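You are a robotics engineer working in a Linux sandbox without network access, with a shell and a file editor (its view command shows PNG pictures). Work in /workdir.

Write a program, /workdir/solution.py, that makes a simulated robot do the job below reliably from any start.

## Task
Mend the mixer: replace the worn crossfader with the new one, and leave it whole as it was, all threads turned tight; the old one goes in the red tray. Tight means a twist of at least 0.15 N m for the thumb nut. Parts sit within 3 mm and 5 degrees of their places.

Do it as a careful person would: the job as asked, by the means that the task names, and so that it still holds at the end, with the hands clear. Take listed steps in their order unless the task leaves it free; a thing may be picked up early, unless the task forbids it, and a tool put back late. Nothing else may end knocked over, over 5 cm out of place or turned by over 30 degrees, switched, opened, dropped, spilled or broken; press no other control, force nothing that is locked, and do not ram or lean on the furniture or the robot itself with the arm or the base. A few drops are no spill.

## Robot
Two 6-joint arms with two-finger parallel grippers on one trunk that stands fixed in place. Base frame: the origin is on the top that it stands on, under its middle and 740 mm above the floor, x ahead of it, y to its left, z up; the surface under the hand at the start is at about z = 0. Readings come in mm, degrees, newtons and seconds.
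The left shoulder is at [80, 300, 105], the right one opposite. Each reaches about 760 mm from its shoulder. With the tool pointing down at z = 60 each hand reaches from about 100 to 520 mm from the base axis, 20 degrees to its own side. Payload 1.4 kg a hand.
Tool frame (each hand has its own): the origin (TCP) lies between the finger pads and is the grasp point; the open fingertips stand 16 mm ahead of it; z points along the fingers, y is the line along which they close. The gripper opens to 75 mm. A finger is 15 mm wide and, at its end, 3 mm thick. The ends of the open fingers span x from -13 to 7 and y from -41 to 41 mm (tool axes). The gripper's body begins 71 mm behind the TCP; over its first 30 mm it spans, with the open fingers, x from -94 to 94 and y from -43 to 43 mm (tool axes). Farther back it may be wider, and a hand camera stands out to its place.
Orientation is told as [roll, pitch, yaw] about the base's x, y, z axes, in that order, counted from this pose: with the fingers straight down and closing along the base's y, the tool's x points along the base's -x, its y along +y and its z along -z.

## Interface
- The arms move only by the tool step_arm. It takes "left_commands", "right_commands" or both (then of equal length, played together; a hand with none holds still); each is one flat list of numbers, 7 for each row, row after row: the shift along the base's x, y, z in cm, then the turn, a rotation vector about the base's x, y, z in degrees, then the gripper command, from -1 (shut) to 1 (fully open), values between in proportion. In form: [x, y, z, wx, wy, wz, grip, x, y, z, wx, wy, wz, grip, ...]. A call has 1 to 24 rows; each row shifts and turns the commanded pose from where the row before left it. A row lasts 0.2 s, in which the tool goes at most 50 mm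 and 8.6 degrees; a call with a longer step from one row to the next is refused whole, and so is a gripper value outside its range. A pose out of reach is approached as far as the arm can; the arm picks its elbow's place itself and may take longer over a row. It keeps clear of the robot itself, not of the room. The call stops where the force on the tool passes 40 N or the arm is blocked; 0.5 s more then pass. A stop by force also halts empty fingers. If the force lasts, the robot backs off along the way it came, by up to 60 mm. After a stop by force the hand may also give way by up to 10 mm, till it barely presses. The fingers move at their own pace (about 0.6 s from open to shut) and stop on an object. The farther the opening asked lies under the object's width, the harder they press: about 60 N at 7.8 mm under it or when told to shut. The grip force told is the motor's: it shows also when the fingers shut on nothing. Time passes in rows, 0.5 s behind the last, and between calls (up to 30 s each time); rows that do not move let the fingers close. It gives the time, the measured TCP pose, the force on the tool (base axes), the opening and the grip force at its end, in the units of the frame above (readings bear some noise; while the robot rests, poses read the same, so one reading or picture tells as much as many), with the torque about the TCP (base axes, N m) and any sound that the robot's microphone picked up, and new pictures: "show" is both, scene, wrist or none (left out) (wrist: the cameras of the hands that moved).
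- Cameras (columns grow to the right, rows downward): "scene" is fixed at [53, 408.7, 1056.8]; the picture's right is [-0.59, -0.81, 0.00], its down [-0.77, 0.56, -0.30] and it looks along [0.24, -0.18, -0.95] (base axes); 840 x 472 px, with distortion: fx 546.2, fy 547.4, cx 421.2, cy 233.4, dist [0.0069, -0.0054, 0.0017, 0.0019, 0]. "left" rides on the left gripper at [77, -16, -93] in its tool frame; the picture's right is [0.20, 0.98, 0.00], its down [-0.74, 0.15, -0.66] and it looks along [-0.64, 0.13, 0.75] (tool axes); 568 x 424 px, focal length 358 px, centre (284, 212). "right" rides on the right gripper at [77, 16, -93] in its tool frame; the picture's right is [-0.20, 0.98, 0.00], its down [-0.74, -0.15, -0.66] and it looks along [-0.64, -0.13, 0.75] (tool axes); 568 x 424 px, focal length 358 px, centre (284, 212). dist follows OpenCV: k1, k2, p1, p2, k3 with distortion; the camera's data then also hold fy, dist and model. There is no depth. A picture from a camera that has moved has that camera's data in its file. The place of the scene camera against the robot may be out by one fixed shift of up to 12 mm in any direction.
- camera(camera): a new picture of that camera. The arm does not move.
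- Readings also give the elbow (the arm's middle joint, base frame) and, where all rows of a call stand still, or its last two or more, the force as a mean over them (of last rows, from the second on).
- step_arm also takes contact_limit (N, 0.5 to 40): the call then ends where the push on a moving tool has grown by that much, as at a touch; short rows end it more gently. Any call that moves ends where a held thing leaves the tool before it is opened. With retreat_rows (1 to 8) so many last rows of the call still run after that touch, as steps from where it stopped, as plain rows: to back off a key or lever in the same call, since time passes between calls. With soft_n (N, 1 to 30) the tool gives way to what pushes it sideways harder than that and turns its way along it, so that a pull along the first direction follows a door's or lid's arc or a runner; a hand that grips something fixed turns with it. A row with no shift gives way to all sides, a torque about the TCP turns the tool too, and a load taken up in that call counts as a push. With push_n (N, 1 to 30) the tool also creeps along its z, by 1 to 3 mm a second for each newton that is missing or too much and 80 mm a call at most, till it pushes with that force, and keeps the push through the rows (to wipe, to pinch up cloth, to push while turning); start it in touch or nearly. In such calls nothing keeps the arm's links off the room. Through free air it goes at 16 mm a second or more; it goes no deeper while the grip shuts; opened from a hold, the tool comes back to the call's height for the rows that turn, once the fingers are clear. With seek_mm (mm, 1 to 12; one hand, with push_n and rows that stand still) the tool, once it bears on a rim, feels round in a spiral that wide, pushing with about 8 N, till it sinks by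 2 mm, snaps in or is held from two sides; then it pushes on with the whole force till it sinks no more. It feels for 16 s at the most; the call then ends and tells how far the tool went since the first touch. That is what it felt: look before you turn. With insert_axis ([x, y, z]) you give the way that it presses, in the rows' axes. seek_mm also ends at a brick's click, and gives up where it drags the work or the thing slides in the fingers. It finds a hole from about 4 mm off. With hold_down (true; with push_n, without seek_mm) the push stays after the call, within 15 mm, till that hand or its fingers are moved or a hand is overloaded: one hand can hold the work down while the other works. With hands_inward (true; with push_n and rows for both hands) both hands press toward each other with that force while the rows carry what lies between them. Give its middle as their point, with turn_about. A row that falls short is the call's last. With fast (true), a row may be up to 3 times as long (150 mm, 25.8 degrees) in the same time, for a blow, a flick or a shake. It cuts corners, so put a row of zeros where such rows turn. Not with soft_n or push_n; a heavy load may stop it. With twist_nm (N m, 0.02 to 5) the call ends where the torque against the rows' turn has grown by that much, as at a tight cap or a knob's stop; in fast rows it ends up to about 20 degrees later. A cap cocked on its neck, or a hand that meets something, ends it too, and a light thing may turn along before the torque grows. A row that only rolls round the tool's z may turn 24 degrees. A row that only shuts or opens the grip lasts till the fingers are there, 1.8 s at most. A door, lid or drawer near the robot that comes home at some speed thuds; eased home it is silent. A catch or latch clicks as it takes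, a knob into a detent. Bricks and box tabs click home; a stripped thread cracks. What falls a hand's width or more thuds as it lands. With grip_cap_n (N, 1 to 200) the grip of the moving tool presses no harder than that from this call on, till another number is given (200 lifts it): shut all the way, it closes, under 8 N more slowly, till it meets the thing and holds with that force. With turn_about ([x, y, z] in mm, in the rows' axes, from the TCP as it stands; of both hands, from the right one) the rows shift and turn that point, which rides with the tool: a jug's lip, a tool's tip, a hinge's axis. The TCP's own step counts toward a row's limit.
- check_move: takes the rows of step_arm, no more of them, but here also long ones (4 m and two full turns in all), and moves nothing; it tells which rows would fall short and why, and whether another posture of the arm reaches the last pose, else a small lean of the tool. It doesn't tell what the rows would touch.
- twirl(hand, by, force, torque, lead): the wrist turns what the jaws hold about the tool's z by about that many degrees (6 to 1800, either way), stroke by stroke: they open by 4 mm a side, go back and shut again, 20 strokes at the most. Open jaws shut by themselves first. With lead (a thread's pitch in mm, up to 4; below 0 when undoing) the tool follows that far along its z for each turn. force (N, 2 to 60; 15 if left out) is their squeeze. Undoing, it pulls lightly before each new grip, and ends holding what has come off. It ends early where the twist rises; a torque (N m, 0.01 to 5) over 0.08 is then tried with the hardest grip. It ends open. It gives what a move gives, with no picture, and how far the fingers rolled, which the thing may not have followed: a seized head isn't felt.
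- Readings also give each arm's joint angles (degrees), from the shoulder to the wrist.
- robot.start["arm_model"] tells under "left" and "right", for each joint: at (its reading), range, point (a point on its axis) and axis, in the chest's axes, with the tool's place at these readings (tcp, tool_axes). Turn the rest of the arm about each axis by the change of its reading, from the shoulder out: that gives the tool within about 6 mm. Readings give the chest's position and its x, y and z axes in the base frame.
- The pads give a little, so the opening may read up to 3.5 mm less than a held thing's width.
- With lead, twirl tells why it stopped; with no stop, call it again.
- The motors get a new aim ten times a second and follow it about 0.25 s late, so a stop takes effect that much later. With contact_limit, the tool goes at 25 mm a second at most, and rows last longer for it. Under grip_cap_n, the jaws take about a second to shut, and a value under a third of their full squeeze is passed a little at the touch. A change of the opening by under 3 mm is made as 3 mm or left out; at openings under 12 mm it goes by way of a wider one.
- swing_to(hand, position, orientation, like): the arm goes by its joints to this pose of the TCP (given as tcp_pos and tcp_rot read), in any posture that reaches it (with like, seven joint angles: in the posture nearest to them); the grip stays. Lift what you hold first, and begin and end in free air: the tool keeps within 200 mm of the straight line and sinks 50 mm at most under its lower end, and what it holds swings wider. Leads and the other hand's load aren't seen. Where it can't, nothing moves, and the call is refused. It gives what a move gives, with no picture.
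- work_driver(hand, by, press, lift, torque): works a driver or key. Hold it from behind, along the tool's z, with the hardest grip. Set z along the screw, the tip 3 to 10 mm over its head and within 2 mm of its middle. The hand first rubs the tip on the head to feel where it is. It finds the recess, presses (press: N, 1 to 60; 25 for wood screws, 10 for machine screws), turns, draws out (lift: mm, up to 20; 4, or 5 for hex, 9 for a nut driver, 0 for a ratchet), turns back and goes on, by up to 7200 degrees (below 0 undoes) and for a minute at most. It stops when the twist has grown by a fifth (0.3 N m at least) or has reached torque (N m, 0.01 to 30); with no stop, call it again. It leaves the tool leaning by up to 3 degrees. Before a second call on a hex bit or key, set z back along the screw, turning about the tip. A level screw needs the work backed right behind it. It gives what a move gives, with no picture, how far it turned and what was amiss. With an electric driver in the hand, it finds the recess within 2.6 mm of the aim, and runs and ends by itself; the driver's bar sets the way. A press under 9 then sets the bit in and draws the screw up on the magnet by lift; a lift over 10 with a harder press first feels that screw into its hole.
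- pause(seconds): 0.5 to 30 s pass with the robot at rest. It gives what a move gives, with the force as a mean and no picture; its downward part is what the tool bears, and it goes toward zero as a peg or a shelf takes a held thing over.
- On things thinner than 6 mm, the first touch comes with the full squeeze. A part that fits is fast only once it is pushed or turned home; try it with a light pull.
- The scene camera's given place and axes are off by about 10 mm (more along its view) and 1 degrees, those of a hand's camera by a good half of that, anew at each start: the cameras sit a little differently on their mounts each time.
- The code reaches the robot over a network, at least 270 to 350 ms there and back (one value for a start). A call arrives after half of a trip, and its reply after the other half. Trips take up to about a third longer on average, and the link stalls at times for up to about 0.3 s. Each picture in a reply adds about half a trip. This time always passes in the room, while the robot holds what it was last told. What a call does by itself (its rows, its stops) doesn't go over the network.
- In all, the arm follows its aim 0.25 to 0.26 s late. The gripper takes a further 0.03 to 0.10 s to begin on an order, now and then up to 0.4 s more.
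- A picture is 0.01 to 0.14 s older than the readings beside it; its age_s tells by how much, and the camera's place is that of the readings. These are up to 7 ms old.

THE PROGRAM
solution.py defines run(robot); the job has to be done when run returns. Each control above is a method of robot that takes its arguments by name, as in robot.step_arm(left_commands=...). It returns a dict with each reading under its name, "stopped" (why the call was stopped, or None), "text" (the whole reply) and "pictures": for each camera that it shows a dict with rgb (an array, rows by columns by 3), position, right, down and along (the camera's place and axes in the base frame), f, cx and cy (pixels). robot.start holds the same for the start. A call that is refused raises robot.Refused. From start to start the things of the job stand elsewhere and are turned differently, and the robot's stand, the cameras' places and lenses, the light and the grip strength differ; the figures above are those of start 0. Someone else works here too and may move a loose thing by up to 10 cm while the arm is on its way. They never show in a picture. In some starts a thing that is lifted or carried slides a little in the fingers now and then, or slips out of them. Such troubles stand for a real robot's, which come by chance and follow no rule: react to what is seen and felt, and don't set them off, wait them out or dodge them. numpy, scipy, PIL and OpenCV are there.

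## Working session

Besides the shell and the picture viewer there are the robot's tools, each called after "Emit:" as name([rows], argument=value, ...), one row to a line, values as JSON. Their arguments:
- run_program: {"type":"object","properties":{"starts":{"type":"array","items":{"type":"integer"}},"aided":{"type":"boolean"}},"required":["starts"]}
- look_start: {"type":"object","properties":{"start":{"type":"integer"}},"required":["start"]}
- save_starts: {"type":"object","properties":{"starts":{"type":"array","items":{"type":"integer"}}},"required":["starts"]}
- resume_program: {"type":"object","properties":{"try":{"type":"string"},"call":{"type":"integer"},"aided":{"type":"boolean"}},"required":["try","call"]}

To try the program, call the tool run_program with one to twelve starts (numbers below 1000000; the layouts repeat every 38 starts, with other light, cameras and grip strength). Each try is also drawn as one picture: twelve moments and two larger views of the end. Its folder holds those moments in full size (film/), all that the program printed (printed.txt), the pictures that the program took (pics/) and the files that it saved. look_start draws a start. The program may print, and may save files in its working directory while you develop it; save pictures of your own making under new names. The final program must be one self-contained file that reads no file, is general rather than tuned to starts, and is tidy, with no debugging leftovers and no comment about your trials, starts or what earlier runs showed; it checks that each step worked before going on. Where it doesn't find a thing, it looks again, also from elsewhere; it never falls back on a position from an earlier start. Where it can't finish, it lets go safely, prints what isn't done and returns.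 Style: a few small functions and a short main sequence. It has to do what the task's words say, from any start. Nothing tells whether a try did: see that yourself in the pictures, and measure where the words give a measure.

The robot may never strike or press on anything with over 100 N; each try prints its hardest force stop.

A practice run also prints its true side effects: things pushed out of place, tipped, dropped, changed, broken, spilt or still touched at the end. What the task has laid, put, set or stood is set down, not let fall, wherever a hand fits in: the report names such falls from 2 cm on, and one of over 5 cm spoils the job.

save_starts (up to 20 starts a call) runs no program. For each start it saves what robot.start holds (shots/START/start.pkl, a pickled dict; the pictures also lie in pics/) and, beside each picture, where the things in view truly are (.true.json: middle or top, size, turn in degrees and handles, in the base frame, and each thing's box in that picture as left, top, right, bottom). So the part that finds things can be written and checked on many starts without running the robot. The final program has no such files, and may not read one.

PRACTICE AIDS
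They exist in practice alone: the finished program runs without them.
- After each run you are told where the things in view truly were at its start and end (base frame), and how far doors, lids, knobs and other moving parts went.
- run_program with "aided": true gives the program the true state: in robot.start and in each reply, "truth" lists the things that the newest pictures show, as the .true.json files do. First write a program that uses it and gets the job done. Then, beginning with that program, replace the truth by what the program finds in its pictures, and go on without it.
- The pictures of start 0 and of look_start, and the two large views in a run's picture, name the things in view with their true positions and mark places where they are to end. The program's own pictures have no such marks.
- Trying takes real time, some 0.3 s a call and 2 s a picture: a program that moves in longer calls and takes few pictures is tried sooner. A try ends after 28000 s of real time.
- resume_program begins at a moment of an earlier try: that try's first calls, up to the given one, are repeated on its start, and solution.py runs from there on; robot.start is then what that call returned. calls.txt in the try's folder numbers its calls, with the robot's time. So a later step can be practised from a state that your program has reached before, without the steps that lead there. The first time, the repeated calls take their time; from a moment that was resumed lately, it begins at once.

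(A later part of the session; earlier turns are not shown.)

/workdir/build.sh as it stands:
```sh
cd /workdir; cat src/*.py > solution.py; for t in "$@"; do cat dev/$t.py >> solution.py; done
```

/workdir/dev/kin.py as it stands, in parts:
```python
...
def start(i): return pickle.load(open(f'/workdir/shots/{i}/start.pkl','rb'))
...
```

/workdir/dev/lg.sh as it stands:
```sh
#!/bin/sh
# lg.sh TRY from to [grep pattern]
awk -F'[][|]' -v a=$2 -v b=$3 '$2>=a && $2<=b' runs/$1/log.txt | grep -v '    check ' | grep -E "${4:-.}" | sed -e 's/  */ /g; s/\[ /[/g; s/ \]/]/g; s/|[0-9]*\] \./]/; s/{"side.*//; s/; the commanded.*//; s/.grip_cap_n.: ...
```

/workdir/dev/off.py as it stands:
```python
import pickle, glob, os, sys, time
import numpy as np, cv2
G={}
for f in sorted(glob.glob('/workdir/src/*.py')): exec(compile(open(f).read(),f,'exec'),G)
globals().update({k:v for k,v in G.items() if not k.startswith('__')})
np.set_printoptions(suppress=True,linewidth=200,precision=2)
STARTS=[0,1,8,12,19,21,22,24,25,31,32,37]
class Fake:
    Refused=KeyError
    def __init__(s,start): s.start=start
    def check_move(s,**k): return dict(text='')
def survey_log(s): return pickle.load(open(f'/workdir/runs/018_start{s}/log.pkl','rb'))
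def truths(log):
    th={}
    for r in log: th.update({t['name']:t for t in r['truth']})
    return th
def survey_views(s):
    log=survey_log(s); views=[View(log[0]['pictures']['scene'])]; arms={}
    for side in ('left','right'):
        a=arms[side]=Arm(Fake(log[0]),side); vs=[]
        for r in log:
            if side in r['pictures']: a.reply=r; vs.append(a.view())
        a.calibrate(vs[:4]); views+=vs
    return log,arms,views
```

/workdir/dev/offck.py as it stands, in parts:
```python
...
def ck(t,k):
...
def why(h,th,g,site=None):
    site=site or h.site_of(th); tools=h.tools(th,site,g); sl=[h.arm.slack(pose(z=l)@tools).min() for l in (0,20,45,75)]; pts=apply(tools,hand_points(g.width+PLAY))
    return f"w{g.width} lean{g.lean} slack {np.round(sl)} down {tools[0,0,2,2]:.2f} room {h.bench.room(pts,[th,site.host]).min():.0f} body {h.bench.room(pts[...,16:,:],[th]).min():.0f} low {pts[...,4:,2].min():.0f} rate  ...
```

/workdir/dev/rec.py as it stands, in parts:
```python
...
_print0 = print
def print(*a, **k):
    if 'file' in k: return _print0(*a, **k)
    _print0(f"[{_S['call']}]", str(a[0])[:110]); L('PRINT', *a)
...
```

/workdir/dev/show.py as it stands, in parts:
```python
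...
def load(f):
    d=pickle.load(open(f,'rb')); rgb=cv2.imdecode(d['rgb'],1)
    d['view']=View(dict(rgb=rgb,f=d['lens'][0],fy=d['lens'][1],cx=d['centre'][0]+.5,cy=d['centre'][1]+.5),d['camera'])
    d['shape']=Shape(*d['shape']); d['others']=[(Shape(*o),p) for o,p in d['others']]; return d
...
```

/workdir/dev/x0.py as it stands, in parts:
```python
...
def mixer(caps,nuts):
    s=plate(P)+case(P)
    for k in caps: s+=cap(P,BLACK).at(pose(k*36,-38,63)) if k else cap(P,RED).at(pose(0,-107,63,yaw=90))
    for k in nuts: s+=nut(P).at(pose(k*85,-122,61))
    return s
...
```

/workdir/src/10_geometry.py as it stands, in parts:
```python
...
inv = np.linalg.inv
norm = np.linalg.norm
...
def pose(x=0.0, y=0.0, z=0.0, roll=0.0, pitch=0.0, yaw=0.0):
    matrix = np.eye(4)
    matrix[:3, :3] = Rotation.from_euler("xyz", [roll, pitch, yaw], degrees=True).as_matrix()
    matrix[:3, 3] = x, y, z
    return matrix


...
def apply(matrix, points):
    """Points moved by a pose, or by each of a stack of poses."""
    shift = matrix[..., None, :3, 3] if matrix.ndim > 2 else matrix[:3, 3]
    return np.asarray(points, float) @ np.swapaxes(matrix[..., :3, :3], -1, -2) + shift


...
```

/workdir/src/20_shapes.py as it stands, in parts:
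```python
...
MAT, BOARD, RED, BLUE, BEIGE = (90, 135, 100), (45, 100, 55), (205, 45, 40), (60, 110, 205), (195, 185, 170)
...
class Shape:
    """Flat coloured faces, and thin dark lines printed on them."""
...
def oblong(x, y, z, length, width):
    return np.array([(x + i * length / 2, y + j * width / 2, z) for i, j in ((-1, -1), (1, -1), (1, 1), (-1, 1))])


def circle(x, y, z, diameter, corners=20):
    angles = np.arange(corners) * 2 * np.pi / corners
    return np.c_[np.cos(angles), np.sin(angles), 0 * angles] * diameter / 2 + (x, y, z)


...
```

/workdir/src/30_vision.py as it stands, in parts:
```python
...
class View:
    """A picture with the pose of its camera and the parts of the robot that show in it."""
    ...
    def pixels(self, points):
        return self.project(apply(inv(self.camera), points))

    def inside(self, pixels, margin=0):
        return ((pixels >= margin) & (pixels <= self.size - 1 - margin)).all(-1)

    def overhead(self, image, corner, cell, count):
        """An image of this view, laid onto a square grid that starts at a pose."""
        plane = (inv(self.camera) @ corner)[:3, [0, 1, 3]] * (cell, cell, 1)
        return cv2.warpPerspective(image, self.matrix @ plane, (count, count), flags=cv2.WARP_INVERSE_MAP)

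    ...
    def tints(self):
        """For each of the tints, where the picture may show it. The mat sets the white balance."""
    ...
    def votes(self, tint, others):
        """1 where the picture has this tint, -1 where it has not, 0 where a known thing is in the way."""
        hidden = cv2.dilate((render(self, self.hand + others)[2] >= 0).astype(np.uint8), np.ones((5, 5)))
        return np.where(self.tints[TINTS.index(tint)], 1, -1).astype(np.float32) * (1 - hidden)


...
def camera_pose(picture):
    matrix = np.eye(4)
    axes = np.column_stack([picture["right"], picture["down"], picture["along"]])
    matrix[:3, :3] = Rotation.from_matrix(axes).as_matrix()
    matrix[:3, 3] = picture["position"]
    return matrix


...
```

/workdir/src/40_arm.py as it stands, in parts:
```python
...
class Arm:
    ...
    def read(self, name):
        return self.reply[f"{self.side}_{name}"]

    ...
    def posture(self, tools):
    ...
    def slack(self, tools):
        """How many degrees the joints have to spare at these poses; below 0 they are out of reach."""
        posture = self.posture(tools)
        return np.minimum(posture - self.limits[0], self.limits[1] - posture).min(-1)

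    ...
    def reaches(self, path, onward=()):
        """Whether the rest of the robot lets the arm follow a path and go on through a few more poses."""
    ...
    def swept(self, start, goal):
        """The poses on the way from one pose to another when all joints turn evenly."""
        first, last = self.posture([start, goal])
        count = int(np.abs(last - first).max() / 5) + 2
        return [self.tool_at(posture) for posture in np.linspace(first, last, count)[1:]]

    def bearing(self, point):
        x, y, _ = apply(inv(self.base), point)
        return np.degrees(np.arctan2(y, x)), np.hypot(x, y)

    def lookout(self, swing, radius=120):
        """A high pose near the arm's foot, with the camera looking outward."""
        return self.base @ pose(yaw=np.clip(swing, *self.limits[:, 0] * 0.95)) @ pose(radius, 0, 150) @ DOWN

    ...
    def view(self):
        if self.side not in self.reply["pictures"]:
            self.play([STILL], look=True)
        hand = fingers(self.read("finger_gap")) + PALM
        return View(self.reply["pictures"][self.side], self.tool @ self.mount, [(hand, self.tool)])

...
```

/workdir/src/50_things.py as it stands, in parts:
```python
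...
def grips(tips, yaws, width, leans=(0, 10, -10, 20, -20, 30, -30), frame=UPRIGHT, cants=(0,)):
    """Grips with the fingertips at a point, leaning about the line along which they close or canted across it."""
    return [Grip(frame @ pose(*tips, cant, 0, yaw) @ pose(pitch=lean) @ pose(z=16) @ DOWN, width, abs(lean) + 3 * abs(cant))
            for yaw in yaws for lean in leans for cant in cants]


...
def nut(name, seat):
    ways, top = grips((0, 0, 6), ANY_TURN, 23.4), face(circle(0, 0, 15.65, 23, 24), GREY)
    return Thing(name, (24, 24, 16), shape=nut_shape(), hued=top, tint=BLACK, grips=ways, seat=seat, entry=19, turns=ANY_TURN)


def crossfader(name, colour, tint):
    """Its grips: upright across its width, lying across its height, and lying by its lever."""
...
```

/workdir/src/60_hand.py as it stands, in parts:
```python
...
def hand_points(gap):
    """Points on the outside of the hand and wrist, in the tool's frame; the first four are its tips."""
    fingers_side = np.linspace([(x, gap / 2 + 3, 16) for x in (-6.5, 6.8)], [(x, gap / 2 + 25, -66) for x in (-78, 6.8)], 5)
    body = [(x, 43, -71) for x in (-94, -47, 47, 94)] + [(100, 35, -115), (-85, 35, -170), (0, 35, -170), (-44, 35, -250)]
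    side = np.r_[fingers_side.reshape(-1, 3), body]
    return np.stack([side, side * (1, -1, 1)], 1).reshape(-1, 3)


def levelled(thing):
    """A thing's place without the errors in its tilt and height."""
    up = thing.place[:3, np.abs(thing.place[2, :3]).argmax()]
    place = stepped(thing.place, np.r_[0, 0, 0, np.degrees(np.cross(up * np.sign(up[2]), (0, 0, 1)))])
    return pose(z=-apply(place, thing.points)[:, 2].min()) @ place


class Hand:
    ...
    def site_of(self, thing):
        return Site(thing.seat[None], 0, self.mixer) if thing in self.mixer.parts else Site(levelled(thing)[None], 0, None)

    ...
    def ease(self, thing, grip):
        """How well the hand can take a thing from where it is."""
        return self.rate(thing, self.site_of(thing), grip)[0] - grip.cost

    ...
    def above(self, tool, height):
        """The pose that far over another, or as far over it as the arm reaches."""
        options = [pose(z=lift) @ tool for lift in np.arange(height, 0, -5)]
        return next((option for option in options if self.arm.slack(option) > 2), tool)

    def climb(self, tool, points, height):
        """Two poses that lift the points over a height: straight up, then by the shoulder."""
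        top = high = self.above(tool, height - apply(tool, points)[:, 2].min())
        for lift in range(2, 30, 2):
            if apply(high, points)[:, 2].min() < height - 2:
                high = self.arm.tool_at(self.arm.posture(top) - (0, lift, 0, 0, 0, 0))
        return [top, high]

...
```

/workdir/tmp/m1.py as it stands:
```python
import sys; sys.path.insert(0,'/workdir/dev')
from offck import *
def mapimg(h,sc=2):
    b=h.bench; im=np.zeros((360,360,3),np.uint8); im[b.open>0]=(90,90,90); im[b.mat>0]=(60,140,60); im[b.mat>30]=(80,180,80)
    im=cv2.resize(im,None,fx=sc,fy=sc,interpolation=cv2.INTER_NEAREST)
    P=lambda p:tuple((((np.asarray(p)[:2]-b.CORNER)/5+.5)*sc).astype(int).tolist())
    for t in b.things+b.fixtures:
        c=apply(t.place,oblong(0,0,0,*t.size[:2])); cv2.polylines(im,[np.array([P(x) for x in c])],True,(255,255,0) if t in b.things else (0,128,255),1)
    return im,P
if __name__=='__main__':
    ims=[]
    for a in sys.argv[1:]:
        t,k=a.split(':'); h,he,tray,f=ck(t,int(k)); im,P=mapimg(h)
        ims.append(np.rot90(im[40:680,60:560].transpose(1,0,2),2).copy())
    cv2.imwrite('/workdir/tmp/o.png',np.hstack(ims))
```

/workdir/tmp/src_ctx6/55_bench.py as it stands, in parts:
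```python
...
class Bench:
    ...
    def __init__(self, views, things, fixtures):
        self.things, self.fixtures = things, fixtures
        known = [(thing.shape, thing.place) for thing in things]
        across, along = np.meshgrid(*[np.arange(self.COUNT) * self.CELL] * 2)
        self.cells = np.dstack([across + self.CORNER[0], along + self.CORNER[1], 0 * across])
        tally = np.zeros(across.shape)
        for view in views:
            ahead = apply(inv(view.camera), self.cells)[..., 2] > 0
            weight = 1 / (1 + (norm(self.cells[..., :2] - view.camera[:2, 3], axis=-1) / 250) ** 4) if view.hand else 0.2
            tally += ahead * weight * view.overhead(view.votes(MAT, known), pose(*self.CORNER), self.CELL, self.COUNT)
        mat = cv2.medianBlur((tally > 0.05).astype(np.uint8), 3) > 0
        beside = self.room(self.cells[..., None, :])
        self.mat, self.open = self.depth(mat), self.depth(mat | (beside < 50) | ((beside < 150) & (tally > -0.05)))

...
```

View /workdir/tmp/o.png

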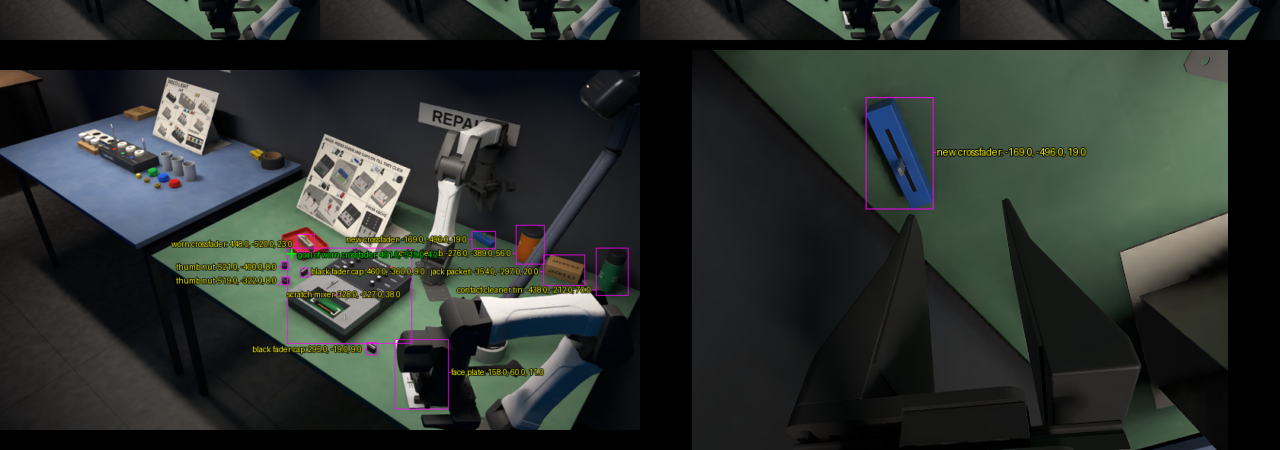

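```bash
cd /workdir && cat > tmp/m2.py <<'E'
import sys; sys.path.insert(0,'/workdir/dev')
from offck import *
def lviews(f):
    d=pickle.load(open(f,'rb')); vs=[]
    for v in d['views']:
        rgb=cv2.imdecode(v['rgb'],1); w=View(dict(rgb=rgb,f=v['lens'][0],fy=v['lens'][1],cx=v['centre'][0]+.5,cy=v['centre'][1]+.5),v['camera'],[(Shape(*o),p) for o,p in v['hand']]); vs.append(w)
    return d,vs
def survey_of(t):
    fs=sorted(glob.glob(f'/workdir/runs/{t}/finds/*new-crossfader.pkl')); return lviews(fs[0])
if __name__=='__main__':
    d,vs=survey_of(sys.argv[1]); pt=np.array([float(x) for x in sys.argv[2:4]]+[0]); ims=[]
    for v in vs:
        p=v.pixels(pt[None])[0]
        if v.inside(p,-60) and apply(inv(v.camera),pt[None])[0,2]>0:
            im=np.clip(255*(v.rgb/255)**.7,0,255).astype(np.uint8).copy(); m=v.tints[2].astype(np.uint8); cs,_=cv2.findContours(m,cv2.RETR_LIST,cv2.CHAIN_APPROX_NONE); cv2.drawContours(im,cs,-1,(255,0,255),1)
            cv2.circle(im,tuple(p.astype(int).tolist()),6,(255,255,0),2); ims.append(cv2.resize(im,(480,358)))
    ims+=[ims[0]*0]*(-len(ims)%3); cv2.imwrite('/workdir/tmp/o.png',np.vstack([np.hstack(ims[i:i+3]) for i in range(0,len(ims),3)])[...,::-1])
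E
python3 tmp/m2.py 030_start25 -169 -496
```

```text
(no output)
```

View /workdir/tmp/o.png

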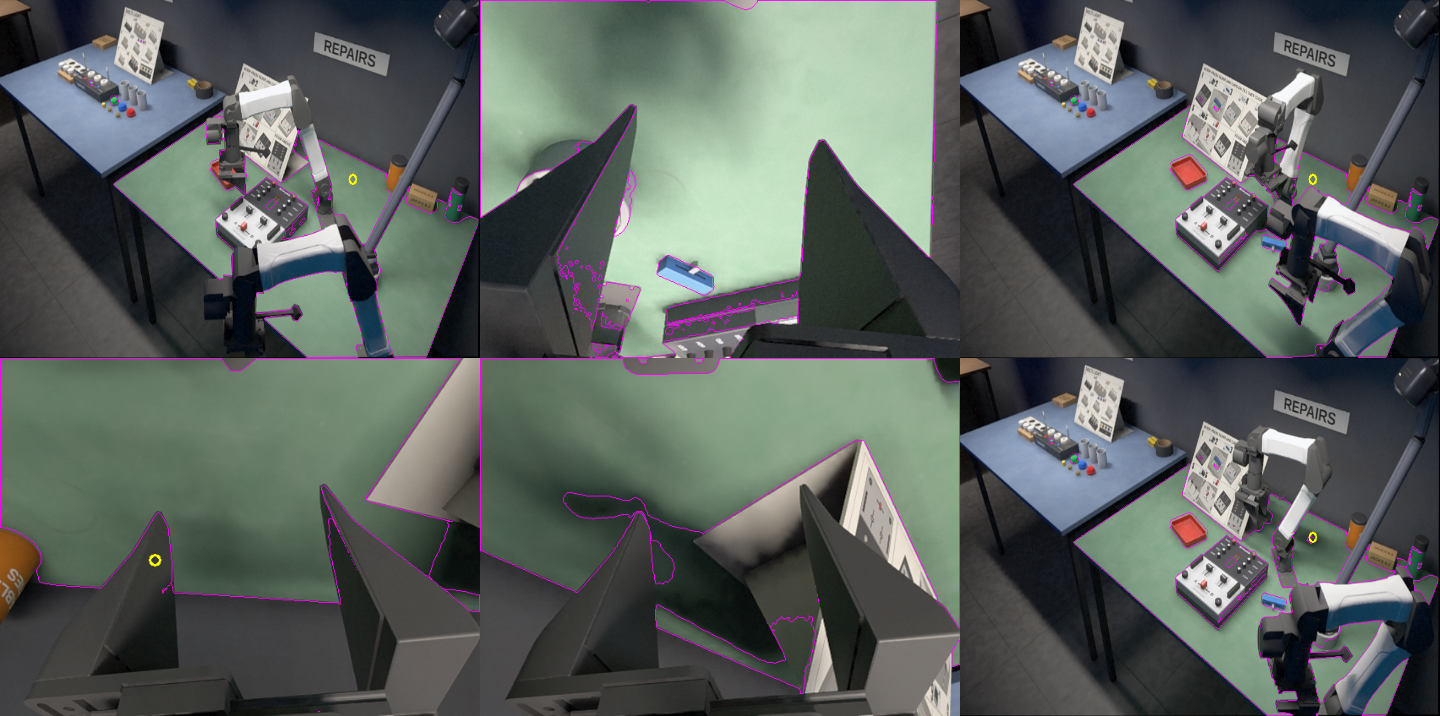

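```bash
cd /workdir && cat > tmp/m3.py <<'E'
import sys; sys.path.insert(0,'/workdir/tmp')
from m2 import *
t=sys.argv[1]; d,vs=survey_of(t); h,he,tray,f=ck(t,0); b=h.bench; known=[(th.shape,th.place) for th in b.things]; ims=[]
for v in vs:
    ahead=apply(inv(v.camera),b.cells)[...,2]>0
    w=1/(1+(norm(b.cells[...,:2]-v.camera[:2,3],axis=-1)/250)**4) if v.hand else 0.2
    c=ahead*w*v.overhead(v.votes(MAT,known),pose(*b.CORNER),5,360)
    im=np.zeros((360,360,3),np.uint8); im[...,1]=np.clip(c,0,1)**.5*255; im[...,2]=np.clip(-c,0,1)**.5*255
    cv2.circle(im,tuple(((np.array([-169,-496])-b.CORNER)/5).astype(int).tolist()),2,(255,255,255),-1)
    ims.append(np.rot90(im[20:340,30:280].transpose(1,0,2),2).copy())
ims+=[ims[0]*0]*(-len(ims)%5); cv2.imwrite('/workdir/tmp/o.png',np.vstack([np.hstack(ims[i:i+5]) for i in range(0,len(ims),5)]))
E
python3 tmp/m3.py 030_start25
```

```text
(no output)
```

View /workdir/tmp/o.png

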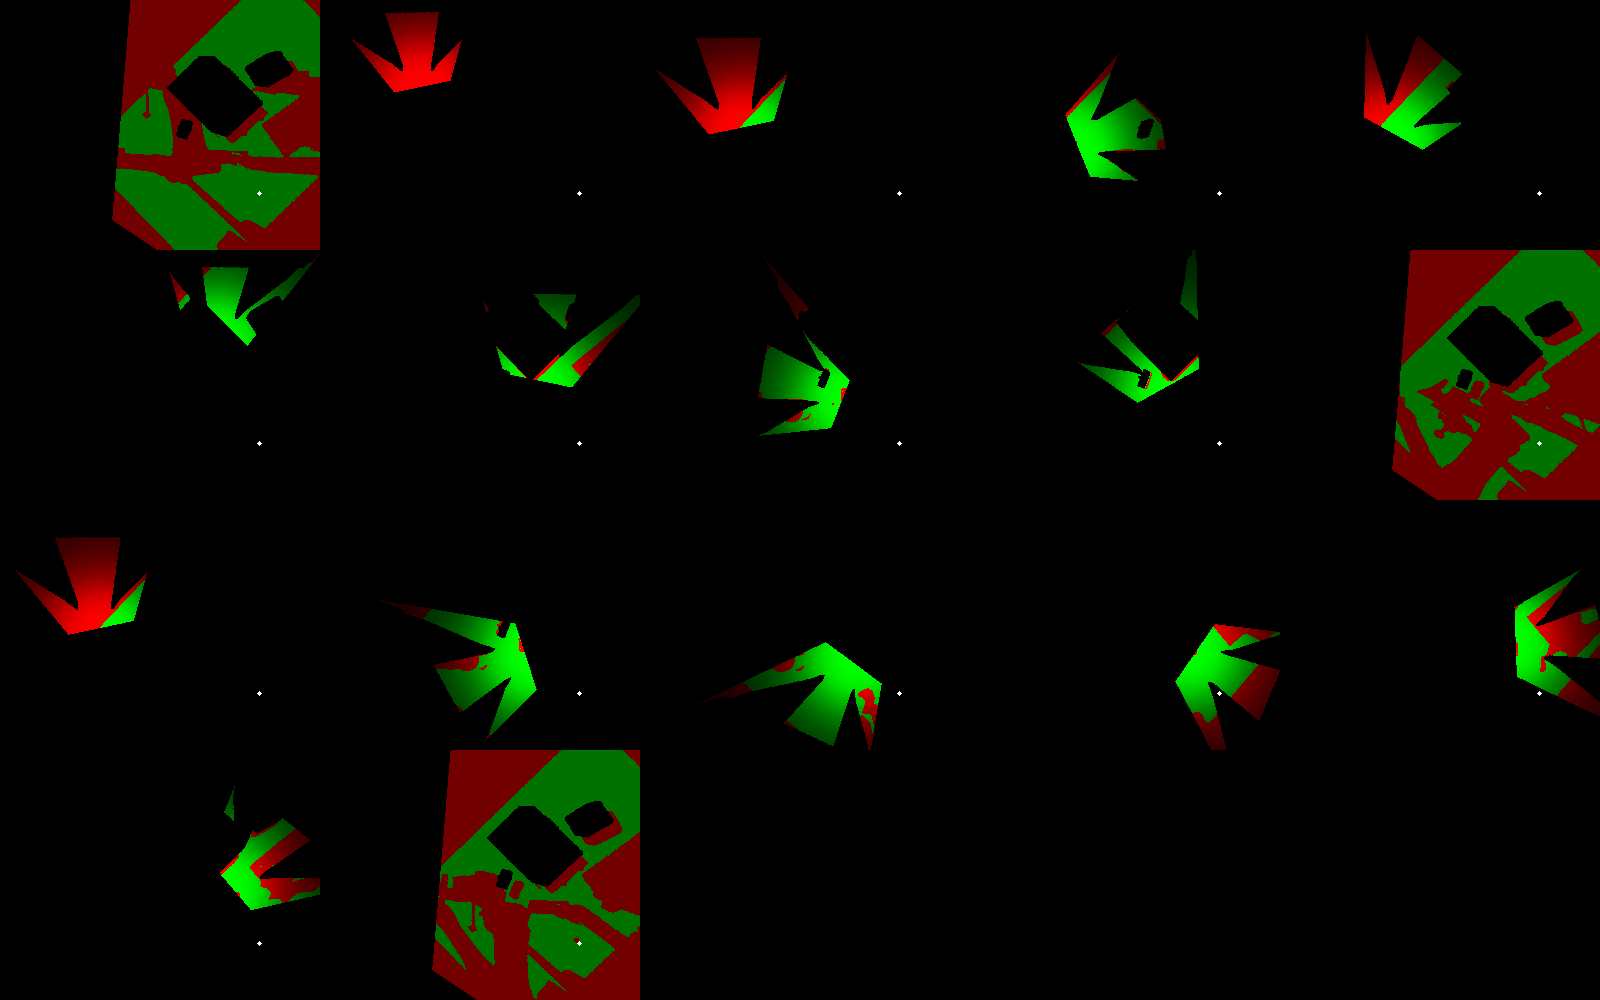

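```bash
cd /workdir && cat > tmp/m4.py <<'E'
import sys; sys.path.insert(0,'/workdir/dev')
from off import *
import json
for s in range(40):
    st=pickle.load(open(f'/workdir/shots/{s}/start.pkl','rb')); p=st['pictures']['scene']; d=json.load(open(glob.glob(f'/workdir/shots/{s}/pics/*scene*.true.json')[0]))
    d=d if isinstance(d,list) else d['things']; cam=camera_pose(p); K=np.array([[p['f'],0,p['cx']],[0,p.get('fy',p['f']),p['cy']],[0,0,1]]); errs=[]
    for t in d:
        bx=t.get('box') or t.get('pixels')
        if 'centre' in t and max(t['size'])<130 and bx:
            u=cv2.undistortPoints(np.array([[[(bx[0]+bx[2])/2,(bx[1]+bx[3])/2]]],float),K,np.array(p.get('dist') or [0]*5,float))[0,0]; ray=cam[:3,:3]@np.r_[u,1]
            hit=cam[:3,3]+ray*(t['centre'][2]-cam[2,3])/ray[2]; errs.append(norm(hit[:2]-t['centre'][:2]))
    print(s,cam[:3,3].round(),p.get('model'),np.round(np.median(errs)) if errs else None,np.round(max(errs)) if errs else None,end=' | ' if s%2==0 else '\n')
E
python3 tmp/m4.py
```

```text
Traceback (most recent call last):
  File "/workdir/tmp/m4.py", line 10, in <module>
    u=cv2.undistortPoints(np.array([[[(bx[0]+bx[2])/2,(bx[1]+bx[3])/2]]],float),K,np.array(p.get('dist') or [0]*5,float))[0,0]; ray=cam[:3,:3]@np.r_[u,1]
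                                                                                           ^^^^^^^^^^^^^^^^^^^^^^
ValueError: The truth value of an array with more than one element is ambiguous. Use a.any() or a.all()
```

```bash
cd /workdir && sed -i "s/np.array(p.get('dist') or \[0\]\*5,float)/np.array(p['dist'] if p.get('dist') is not None else [0]*5,float)/" tmp/m4.py && python3 tmp/m4.py
```

```text
0 [  53.  409. 1057.] radial 22.0 43.0 | 1 [-755.  585.  516.] radial 38.0 41.0
2 [371. 956. 782.] radial 19.0 31.0 | 3 [ 760. 1046.  758.] radial 21.0 28.0
4 [ 334.  967. 1176.] radial 23.0 45.0 | 5 [ 522. 1051.  763.] radial 23.0 42.0
6 [-770.  541.  643.] radial 89.0 112.0 | 7 [ 903. 1394.  490.] radial 99.0 152.0
8 [  302. -1052.   392.] radial 19.0 94.0 | 9 [ 588. 1119. 1071.] radial 8.0 13.0
10 [-277.   54.  769.] radial 17.0 25.0 | 11 [531. 921. 790.] radial 12.0 26.0
12 [726. 883. 913.] radial 15.0 27.0 | 13 [-490. -246. 1040.] radial 25.0 44.0
14 [1358. 2703. 1085.] radial 64.0 72.0 | 15 [-384.  325. 1178.] radial 32.0 34.0
16 [ 434. 1117.  478.] radial 16.0 32.0 | 17 [ 489. 1080.  718.] radial 26.0 78.0
18 [ 422. 1418.  843.] radial 23.0 144.0 | 19 [-383.  464.  981.] radial 27.0 35.0
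20 [-81.  32. 610.] radial 19.0 32.0 | 21 [ 842. 1314.  887.] radial 21.0 30.0
22 [1215. -276. 1173.] radial 24.0 39.0 | 23 [-507.   93. 1128.] radial 18.0 25.0
24 [  48.  -61. 1045.] radial 12.0 15.0 | 25 [471. 854. 944.] radial 59.0 62.0
26 [ 392. 1196.  790.] radial 31.0 199.0 | 27 [322. 970. 678.] radial 24.0 91.0
28 [  -2.  558. 1405.] radial 23.0 34.0 | 29 [ 496. 1281. 1067.] radial 42.0 85.0
30 [ 566. 1052.  703.] radial 9.0 21.0 | 31 [1265.  263. 1020.] radial 13.0 22.0
32 [-155.  216.  898.] radial 8.0 13.0 | 33 [ 603. 1645. 1057.] radial 24.0 36.0
34 [-121. -114.  900.] radial 9.0 61.0 | 35 [ 291. 1281.  872.] radial 4.0 105.0
36 [-183.  -92.  834.] radial 34.0 40.0 | 37 [270. 532. 760.] radial 9.0 11.0
38 [-145.  -31.  929.] radial 24.0 27.0 | 39 [-361.  413.  637.] radial 14.0 25.0
```

```bash
cd /workdir && cat > tmp/m5.py <<'E'
import sys; sys.path.insert(0,'/workdir/tmp')
from m2 import *
from m1 import mapimg
import inspect as I
src=open('/workdir/src/55_bench.py').read()
rows=[]
for w in ('0.2','0.04'):
    ns=dict(G); exec(src.replace('if view.hand else 0.2','if view.hand else '+w),ns); ims=[]
    for t in sys.argv[1:]:
        d,vs=survey_of(t); h,he,tray,f=ck(t,0); h.bench=ns['Bench'](vs,h.bench.things,h.bench.fixtures); im,P=mapimg(h,1)
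        for th in d['truth']:
            if 'centre' in th and not any(k in th['name'] for k in('mixer','plate','nut','cap','fader','tray')):
                cv2.polylines(im,[np.array([P(x) for x in apply(pose(*th['centre'],yaw=th['yaw']),oblong(0,0,0,*th['size'][:2]))])],True,(255,0,255),1)
        ims.append(np.rot90(im[20:340,30:280].transpose(1,0,2),2).copy())
    rows.append(np.hstack(ims))
cv2.imwrite('/workdir/tmp/o.png',np.vstack(rows))
E
python3 tmp/m5.py 030_start25 030_start21 030_start8 030_start22 030_start31; awk -F'[][|]' '$2>=205 && $2<=235' runs/030_start21/log.txt | grep check | cut -c1-175 | awk 'NR%5==1'
```

```text
[206|593]    check left hand would fall short: row 23, 24 (row 23: the arm would meet the robot's body; short by 0.0 mm and 46.0 degrees; another posture of the arm reac
[211|593]    check left hand would fall short: row 23, 24 (row 23: the arm would meet the robot's body; short by 0.0 mm and 46.0 degrees; another posture of the arm reac
[216|593]    check left hand would fall short: row 22, 23, 24 (row 22: the arm would meet the robot's body; short by 0.0 mm and 16.0 degrees; another posture of the arm 
[221|593]    check left hand would fall short: row 20, 21 (row 20: the arm would meet the robot's body; short by 0.0 mm and 30.0 degrees; another posture of the arm reac
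[226|593]    check left hand would fall short: row 23, 24 (row 23: the arm would meet the robot's body; short by 0.0 mm and 16.0 degrees; another posture of the arm reac
[231|593]    check left hand would fall short: row 22, 23, 24 (row 22: the arm would meet the robot's body; short by 0.0 mm and 30.0 degrees; no clear posture reaches th
```

View /workdir/tmp/o.png

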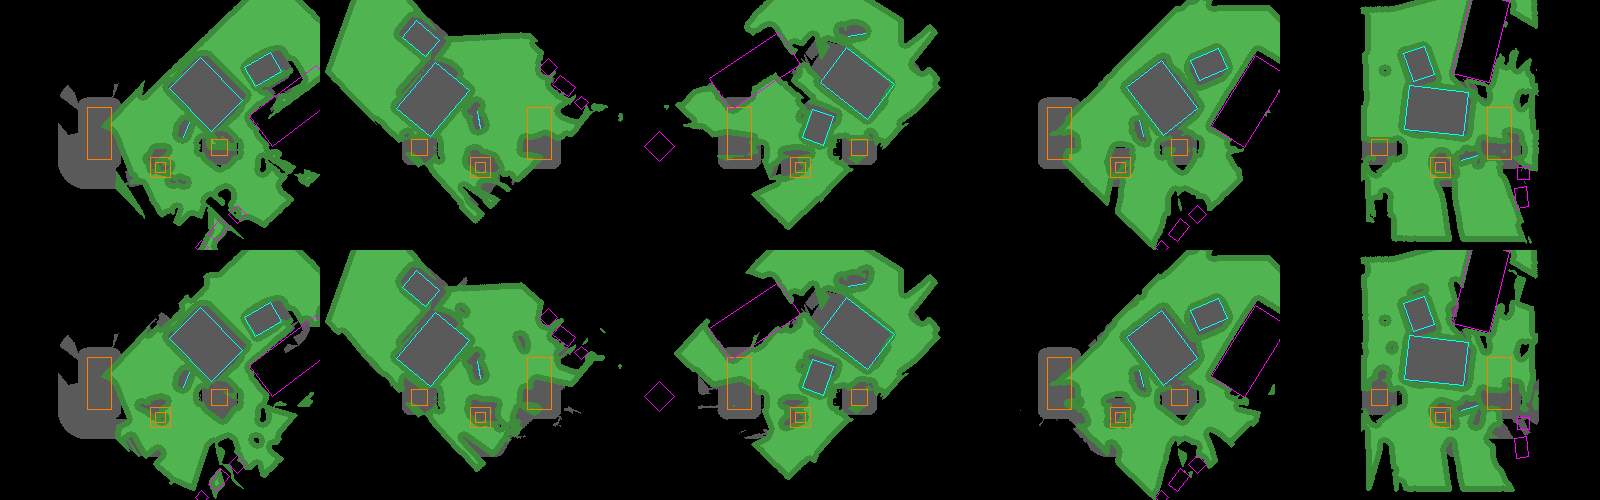

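```bash
cd /workdir && W=170 sh dev/lg.sh 030_start8 0 14 '^\[[0-9]*\|[0-9]*\]    \. l' | head; grep -c '\. l ' runs/030_start8/log.txt; grep '\. l ' runs/030_start8/log.txt | tail -3 | cut -c1-170; python3 - <<'E'
import pickle,numpy as np,cv2,glob
for s in range(38):
    st=pickle.load(open(f'/workdir/shots/{s}/start.pkl','rb')); a,b=np.round(st['left_tcp_pos']),np.round(st['right_tcp_pos'])
    if abs(a[0]-396)>15 or abs(b[0]-396)>15 or abs(a[2]-120)>15 or abs(b[2]-120)>15: print(s,a,b)
fs=sorted(glob.glob('/workdir/runs/030_start8/film/*.png')); print(fs)
ims=[cv2.imread(f) for f in (fs[0],fs[1],fs[2],fs[-1])]
cv2.imwrite('/workdir/tmp/o.png',np.vstack([np.hstack(ims[:2]),np.hstack(ims[2:])]))
E
```

```text
[1] l 9 d [-57.2 -161.5 -28.1] [-0.4 -0.2 -0.2] -> [179.9 300.3 149.2] [-0.1 0.2 0.2] gap 75.0 F [0.4 0.6 0.1] Tz 0.0 PIC 
[2] l 18 d [-99.4 -118.4 0.8] [0. -0.2 -80.2] -> [80.2 179.9 151.3] [-0.1 -0.2 -80.] gap 75.0 F [0.4 0.2 0.4] Tz -0.02 PIC 
[3] l 10 d [70.6 42.9 -1.3] [0.2 0. 40.] -> [149.8 225.8 149.1] [0.1 0.2 -40.6] gap 75.0 F [-0.6 -1. -0.3] Tz 0.0 PIC 
[8] l 9 d [30.8 75.4 0.9] [-0.2 -0.1 40.6] -> [181.5 299.5 149.6] [0.2 0. -0.2] gap 75.0 F [0.6 -0.8 0.2] Tz -0.02 PIC 
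4
[2|7]    . l 18 d [ -99.4 -118.4    0.8] [  0.   -0.2 -80.2] -> [ 80.2 179.9 151.3] [ -0.1  -0.2 -80. ] gap 75.0 F [0.4 0.2 0.4] Tz -0.02  PIC   
[3|10]    . l 10 d [70.6 42.9 -1.3] [ 0.2  0.  40. ] -> [149.8 225.8 149.1] [  0.1   0.2 -40.6] gap 75.0 F [-0.6 -1.  -0.3] Tz 0.0  PIC   
[8|32]    . l 9 d [30.8 75.4  0.9] [-0.2 -0.1 40.6] -> [181.5 299.5 149.6] [ 0.2  0.  -0.2] gap 75.0 F [ 0.6 -0.8  0.2] Tz -0.02  PIC   
8 [237. 462. 178.] [ 399. -297.  122.]
19 [397. 297. 126.] [ 305. -297.  126.]
24 [298. 243. 128.] [ 394. -297.  126.]
29 [398. 296. 104.] [ 396. -296.  122.]
['/workdir/runs/030_start8/film/00_0s.png', '/workdir/runs/030_start8/film/01_51s.png', '/workdir/runs/030_start8/film/02_118s.png', '/workdir/runs/030_start8/film/03_214s.png', '/workdir/runs/030_start8/film/04_362s.png', '/workdir/runs/030_start8/film/05_566s.png', '/workdir/runs/030_start8/film/06_786s.png', '/workdir/runs/030_start8/film/07_1022s.png', '/workdir/runs/030_start8/film/08_1260s.png', '/workdir/runs/030_start8/film/09_1557s.png', '/workdir/runs/030_start8/film/10_1923s.png', '/workdir/runs/030_start8/film/11_2276s.png']
```

View /workdir/tmp/o.png

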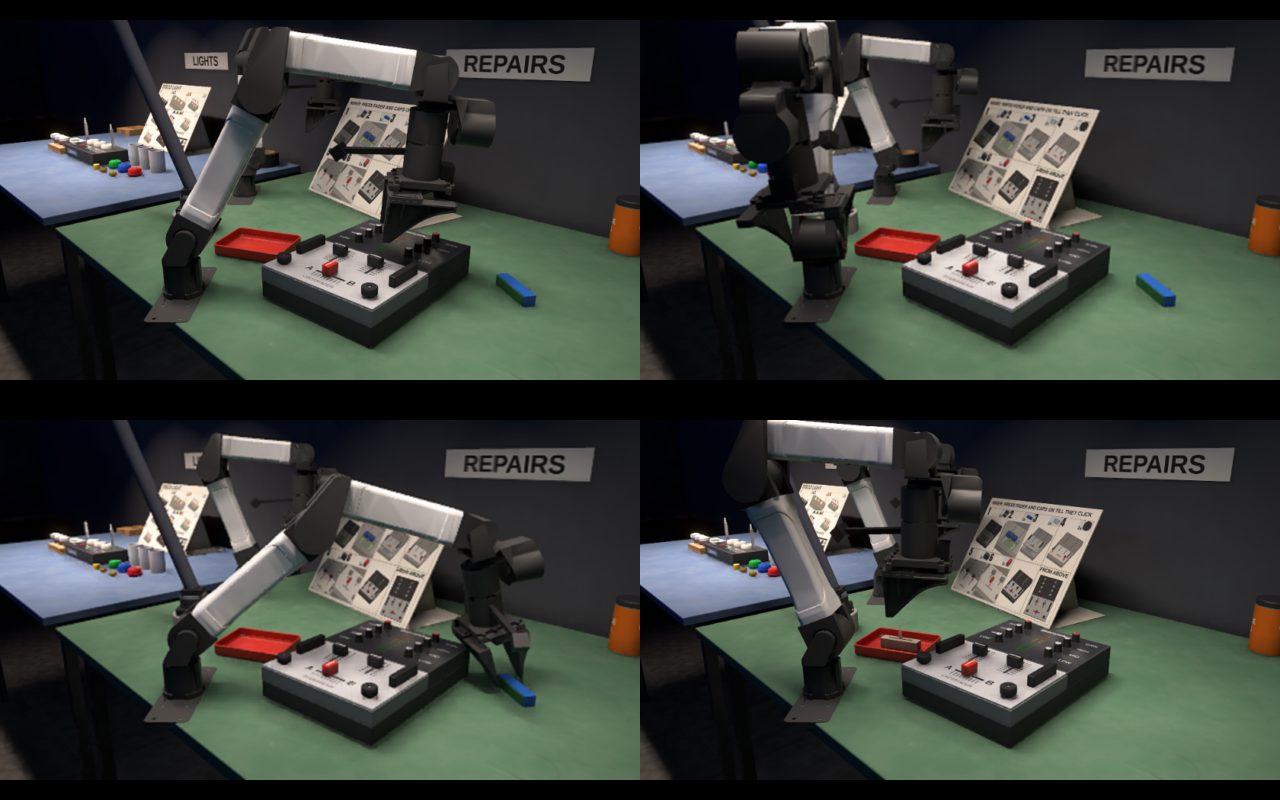

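```bash
cd /workdir && python3 - <<'E'
import pickle,glob,os
last=None
fs=sorted(glob.glob('/workdir/runs/030_start8/fits/*.pkl')+glob.glob('/workdir/runs/030_start8/finds/*.pkl'),key=os.path.basename)
for f in fs:
    d=pickle.load(open(f,'rb'))
    for t in d['truth'] or []:
        if t['name']=='leaflet':
            if (t['centre'],t['yaw'])!=last: print(prev if last else '',os.path.basename(f),t['centre'],t['yaw'])
            last=(t['centre'],t['yaw']); prev=os.path.basename(f)
E
W=120 sh dev/lg.sh 030_start8 0 2000 'plan|STEP' | awk '!s[$3 $4 $8 $9]++' | head -50
```

```text
 0007_mixer.pkl [440.0, 224.0, 133.0] -56.0
0075_track.pkl 0076_track.pkl [441.0, 225.0, 133.0] -56.0
0076_track.pkl 0077_track.pkl [441.0, 225.0, 133.0] -55.0
0077_track.pkl 0078_track.pkl [442.0, 226.0, 133.0] -55.0
0344_inspect.pkl 0355_face-plate.pkl [448.0, 230.0, 133.0] -55.0
[18|76] STEP 0 stand_up new crossfader 
[22|76] plan new crossfader w23.5 lean57 to [247.8 -492.2 10.] roll -94->8
[36|124] plan new crossfader w23.5 lean57 to [347.8 -47.8 10.] roll 68->-10
[62|196] plan new crossfader w7.8 lean37 to [340. -40. 1.4] roll -64->85
[71|231] plan new crossfader w21.4 lean10 to [349.5 -45.5 10.] roll -3->-16
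[119|374] STEP 1 pull_off left cap 
[121|374] plan left cap w23.4 lean0 to [240. -460. 0.] roll -42->3
[133|408] plan left cap w23.4 lean0 to [280. -480. 0.] roll -41->5
[146|433] STEP 2 pull_off right cap 
[148|433] plan right cap w23.4 lean0 to [340. -520. 0.] roll -50->-21
[162|469] plan right cap w23.4 lean0 to [320. -540. 0.] roll -50->2
[175|494] STEP 3 pull_off red cap 
[177|494] plan red cap w13.5 lean0 to [220. -440. 0.] roll -56->3
[201|549] STEP 4 unscrew left nut 
[203|549] plan left nut w23.4 lean10 to [420. -520. 0.] roll -76->93
[264|786] STEP 5 unscrew right nut 
[266|786] plan right nut w23.4 lean0 to [480. -440. 0.] roll -95->96
[329|1031] STEP 6 lift_off face plate 
[331|1031] plan face plate w11.6 lean0 to [260. 100. 0.] roll 107->-29
[355|1090] STEP 7 scrap worn crossfader 
[357|1090] plan worn crossfader w19.1 lean0 to [161.5 -92.8 3.9] roll 21->73
[380|1140] STEP 8 put_in new crossfader 
[384|1140] plan new crossfader w19.1 lean0 to [306.4 -366.3 32.9] roll -19->22
[414|1209] STEP 9 lay_on face plate 
[416|1209] plan face plate w11.6 lean0 to [325.3 -340.3 54.1] roll -29->108
[423|1226] plan face plate w11.6 lean0 to [325.8 -344.4 50.5] roll -29->107
[448|1309] STEP 10 screw_on left nut 
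[450|1309] plan left nut w23.4 lean10 to [229.7 -329.8 49.9] roll 93->-77
[475|1369] plan left nut w23.4 lean10 to [239.6 -325.6 57.7] roll 0->-77
[488|1402] plan left nut w23.4 lean10 to [240.3 -314. 64.8] roll -88->-88
[543|1639] STEP 11 screw_on right nut 
[545|1639] plan right nut w23.4 lean0 to [366.4 -425. 69.3] roll 96->-96
[583|1735] plan right nut w23.4 lean0 to [365.8 -432.6 65.4] roll -96->-96
[638|1972] STEP 12 press_on left cap 
[640|1972] plan left cap w23.4 lean0 to [315.2 -293.3 47.8] roll 4->-41
[661|2015] plan left cap w23.4 lean0 to [330. -284.5 64.6] roll -41->-41
[692|2087] STEP 13 press_on right cap 
[694|2087] plan right cap w23.4 lean0 to [385.2 -327.1 69.9] roll 0->-50
[736|2175] STEP 14 press_on red cap 
[738|2175] plan red cap w13.5 lean0 to [312.7 -364.9 62.7] roll 4->-56
```

```bash
cd /workdir && cat dev/ck.py && cat > dev/probe21.py <<'E'

def attempt(hands, step, nut):
    h = hands[0]; site = h.site_of(nut); P = levelled(h.mixer) @ nut.seat
    _print0('r', h.arm.bearing(P[:3, 3]))
    for cant in (0, 10, -10):
      for lean in (0, 10, -10, 20, -20, 30, -30):
        row = ''
        for yaw in range(0, 360, 15):
            g = grips((0, 0, 6), [yaw], 23.4, [lean], cants=[cant])[0]; tool = P @ g.pose
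            if min(h.arm.slack(pose(z=l) @ tool) for l in (0, 20)) < 2: row += '.'; continue
            top = h.above(tool, 60); sw = h.arm.posture([h.arm.tool, tool])[:, 0]
            stops = [h.arm.tool] + [h.arm.lookout(s, 200) for s in sw] + [h.climb(top, hand_points(40), 130)[1], top]
            path = [s for a, b in zip(stops, stops[1:]) for s in h.arm.swept(a, b)]
            row += 'O' if h.arm.reaches(path, [tool]) else ('h' if not h.arm.reaches(path) else 'x')
        _print0(cant, '%4d' % lean, row)
    _print0([round(h.arm.posture(P @ grips((0, 0, 6), [yaw], 23.4, [0])[0].pose)[5]) for yaw in range(0, 360, 15)])
    raise KeyError
E
python3 dev/ck.py 030_start21:5 && sh build.sh rec probe21
```

```text
"""ck.py [last=N] TRY:STEP ... : sets up resumes; prints call numbers"""
import sys,json,re
cfg=dict(resume=[])
for a in sys.argv[1:]:
    if '=' in a: cfg[a.split('=')[0]]=int(a.split('=')[1]); continue
    t,k=a.split(':')
    l=next(l for l in open(f'/workdir/runs/{t}/log.txt') if f'] STEP {k} ' in l)
    cfg['resume'].append({'try':t,'step':int(k),**json.loads(l[l.index('{'):])}); print(t,'call',l[1:l.index('|')],l[:l.index('{')])
json.dump(cfg,open('/workdir/tmp/cfg.json','w'))
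030_start21 call 205 [205|593] STEP 5 unscrew right nut 
```

Emit:
resume_program(try="030_start21", call=205)

```text
start 21: the program ran to its end; ended at 703 s after 361 calls; force stops 0; side effects: none; picture: runs/031_start21/film.png
truly, at the start (base frame, mm): scratch mixer middle [308.0, 234.0, 38.0], turned -128.0 degrees; face plate middle [249.0, 280.0, 69.0], turned -128.0 degrees; new crossfader middle [193.0, 21.0, 10.0], turned -165.0 degrees; thumb nut middle [264.0, 376.0, 69.0], turned -128.0 degrees; black fader cap middle [300.0, 286.0, 72.0], turned -128.0 degrees; thumb nut middle [160.0, 241.0, 69.0], turned -128.0 degrees; black fader cap middle [256.0, 229.0, 72.0], turned -128.0 degrees; red fader cap middle [224.0, 299.0, 72.0], turned -128.0 degrees; scrap tray top [617.0, 301.0, 4.0], turned -127.0 degrees; cable tie tub middle [460.0, -346.0, 56.0], turned -135.0 degrees; jack packet middle [368.0, -424.0, 20.0], turned -128.0 degrees; contact cleaner tin middle [283.0, -509.0, 70.0], turned -135.0 degrees; red tray middle [617.0, 301.0, 13.0], turned -127.0 degrees; leaflet middle [832.0, 236.0, 133.0], turned -140.0 degrees
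truly, at the end (base frame, mm): scratch mixer middle [308.0, 234.0, 38.0], turned -128.0 degrees; face plate middle [249.0, 280.0, 69.0], turned -128.0 degrees; new crossfader middle [195.0, -86.0, 19.0], turned 0.0 degrees; thumb nut middle [54.0, 117.0, 8.0], turned -58.0 degrees; black fader cap middle [175.0, 97.0, 9.0], turned -133.0 degrees; thumb nut middle [160.0, 241.0, 69.0], turned -128.0 degrees; black fader cap middle [113.0, 58.0, 9.0], turned 93.0 degrees; red fader cap middle [316.0, -21.0, 9.0], turned 123.0 degrees; worn crossfader middle [224.0, 299.0, 54.0], turned -128.0 degrees; scrap tray top [617.0, 301.0, 4.0], turned -127.0 degrees; contact cleaner tin middle [283.0, -509.0, 70.0], turned -135.0 degrees; jack packet middle [368.0, -424.0, 20.0], turned -128.0 degrees; cable tie tub middle [460.0, -346.0, 56.0], turned -135.0 degrees
r (np.float64(-30.02204436393745), np.float64(107.69726408236112))
0    0 OOOOOxxOOOOOOOx........x
0   10 OOOOOOOOOOOOOOxh.......x
0  -10 OOOOOxxxOOOOOO..........
0   20 OOOOOOOOOOOOOOxh.......x
0  -20 .OxxOxxxOOxxO...........
0   30 OOOO......OOOOx........h
0  -30 ...xxxxxOxOx............
10    0 xxxOxxxOOOOOOO.........O
10   10 xOOOxxOOOOOOOOO.......OO
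10  -10 OxxxxxxOOOOOO...........
10   20 xOOOOOOOOOOOOOO........h
10  -20 .OxxxxxxOOOO............
10   30 xOOOO........OO........h
10  -30 ...OxxxxOOO.............
-10    0 OOOOOOxxOOOxxxOO........
-10   10 OOOOOOOOOOOOxxOO........
-10  -10 .OOOOxxxxOxxxxO.........
-10   20 OOOOOOOOOOOOOxx.........
-10  -20 ..OOOxxxxxxxO...........
-10   30 O........OOOOxh.........
-10  -30 ...OOxxhxxxO............
[77, 64, 52, 40, 29, 18, 7, -3, -14, -25, -36, -47, -59, -72, -86, -101, -119, -139, -163, 172, 147, 126, 107, 91]
Traceback (most recent call last):
  File "solution.py", line 1661, in run
    try: _run0(_Proxy(robot))
         ~~~~~^^^^^^^^^^^^^^^
  File "solution.py", line 1547, in run
    while steps and attempt(hands, *steps[0]):
                    ~~~~~~~^^^^^^^^^^^^^^^^^^
  File "solution.py", line 1681, in attempt
    raise KeyError
KeyError
```

```bash
cd /workdir && cat > tmp/m6.py <<'E'
import sys; sys.path.insert(0,'/workdir/dev')
from offck import *
h,he,tray,f=ck('030_start21',5); nut=h.mixer.nuts[1]
for j,lean in enumerate((0,10,-10,20,-20,30,-30)):
    print('%4d'%lean,' '.join('%3.0f'%max(h.ease(nut,nut.grips[7*i+j]),-99) if np.isfinite(h.ease(nut,nut.grips[7*i+j])) else '  .' for i in range(24)))
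for i in (9,10,11,12,13): print(why(h,nut,nut.grips[7*i+1]))
E
python3 tmp/m6.py
```

```text
   0   .   .   .   .   .   .   .   . -24  -9  -9 -16   .   .   .   .   .   .   .   .   .   .   .   .
  10   .   .   .   .   .   .   .   .   .   .   .   .   .   .   .   .   .   .   .   .   .   .   .   .
 -10   .   .   .   .   .   .   .   .   .   .   .   .   .   .   .   .   .   .   .   .   .   .   .   .
  20   .   .   .   .   .   .   .   .   .   .   .   .   .   .   .   .   .   .   .   .   .   .   .   .
 -20   .   .   .   .   .   .   .   .   .   .   .   .   .   .   .   .   .   .   .   .   .   .   .   .
  30   .   .   .   .   .   .   .   .   .   .   .   .   .   .   .   .   .   .   .   .   .   .   .   .
 -30   .   .   .   .   .   .   .   .   .   .   .   .   .   .   .   .   .   .   .   .   .   .   .   .
w23.4 lean10 slack [10.  5. -0. -6.] down -0.98 room 19 body 19 low 83 rate -inf
w23.4 lean10 slack [11.  6.  1. -6.] down -0.98 room 15 body 16 low 83 rate -inf
w23.4 lean10 slack [12.  7.  1. -5.] down -0.98 room 17 body 20 low 83 rate -inf
w23.4 lean10 slack [11.  7.  1. -5.] down -0.98 room 25 body 27 low 83 rate -inf
w23.4 lean10 slack [10.  6.  0. -6.] down -0.98 room 19 body 21 low 83 rate -inf
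```

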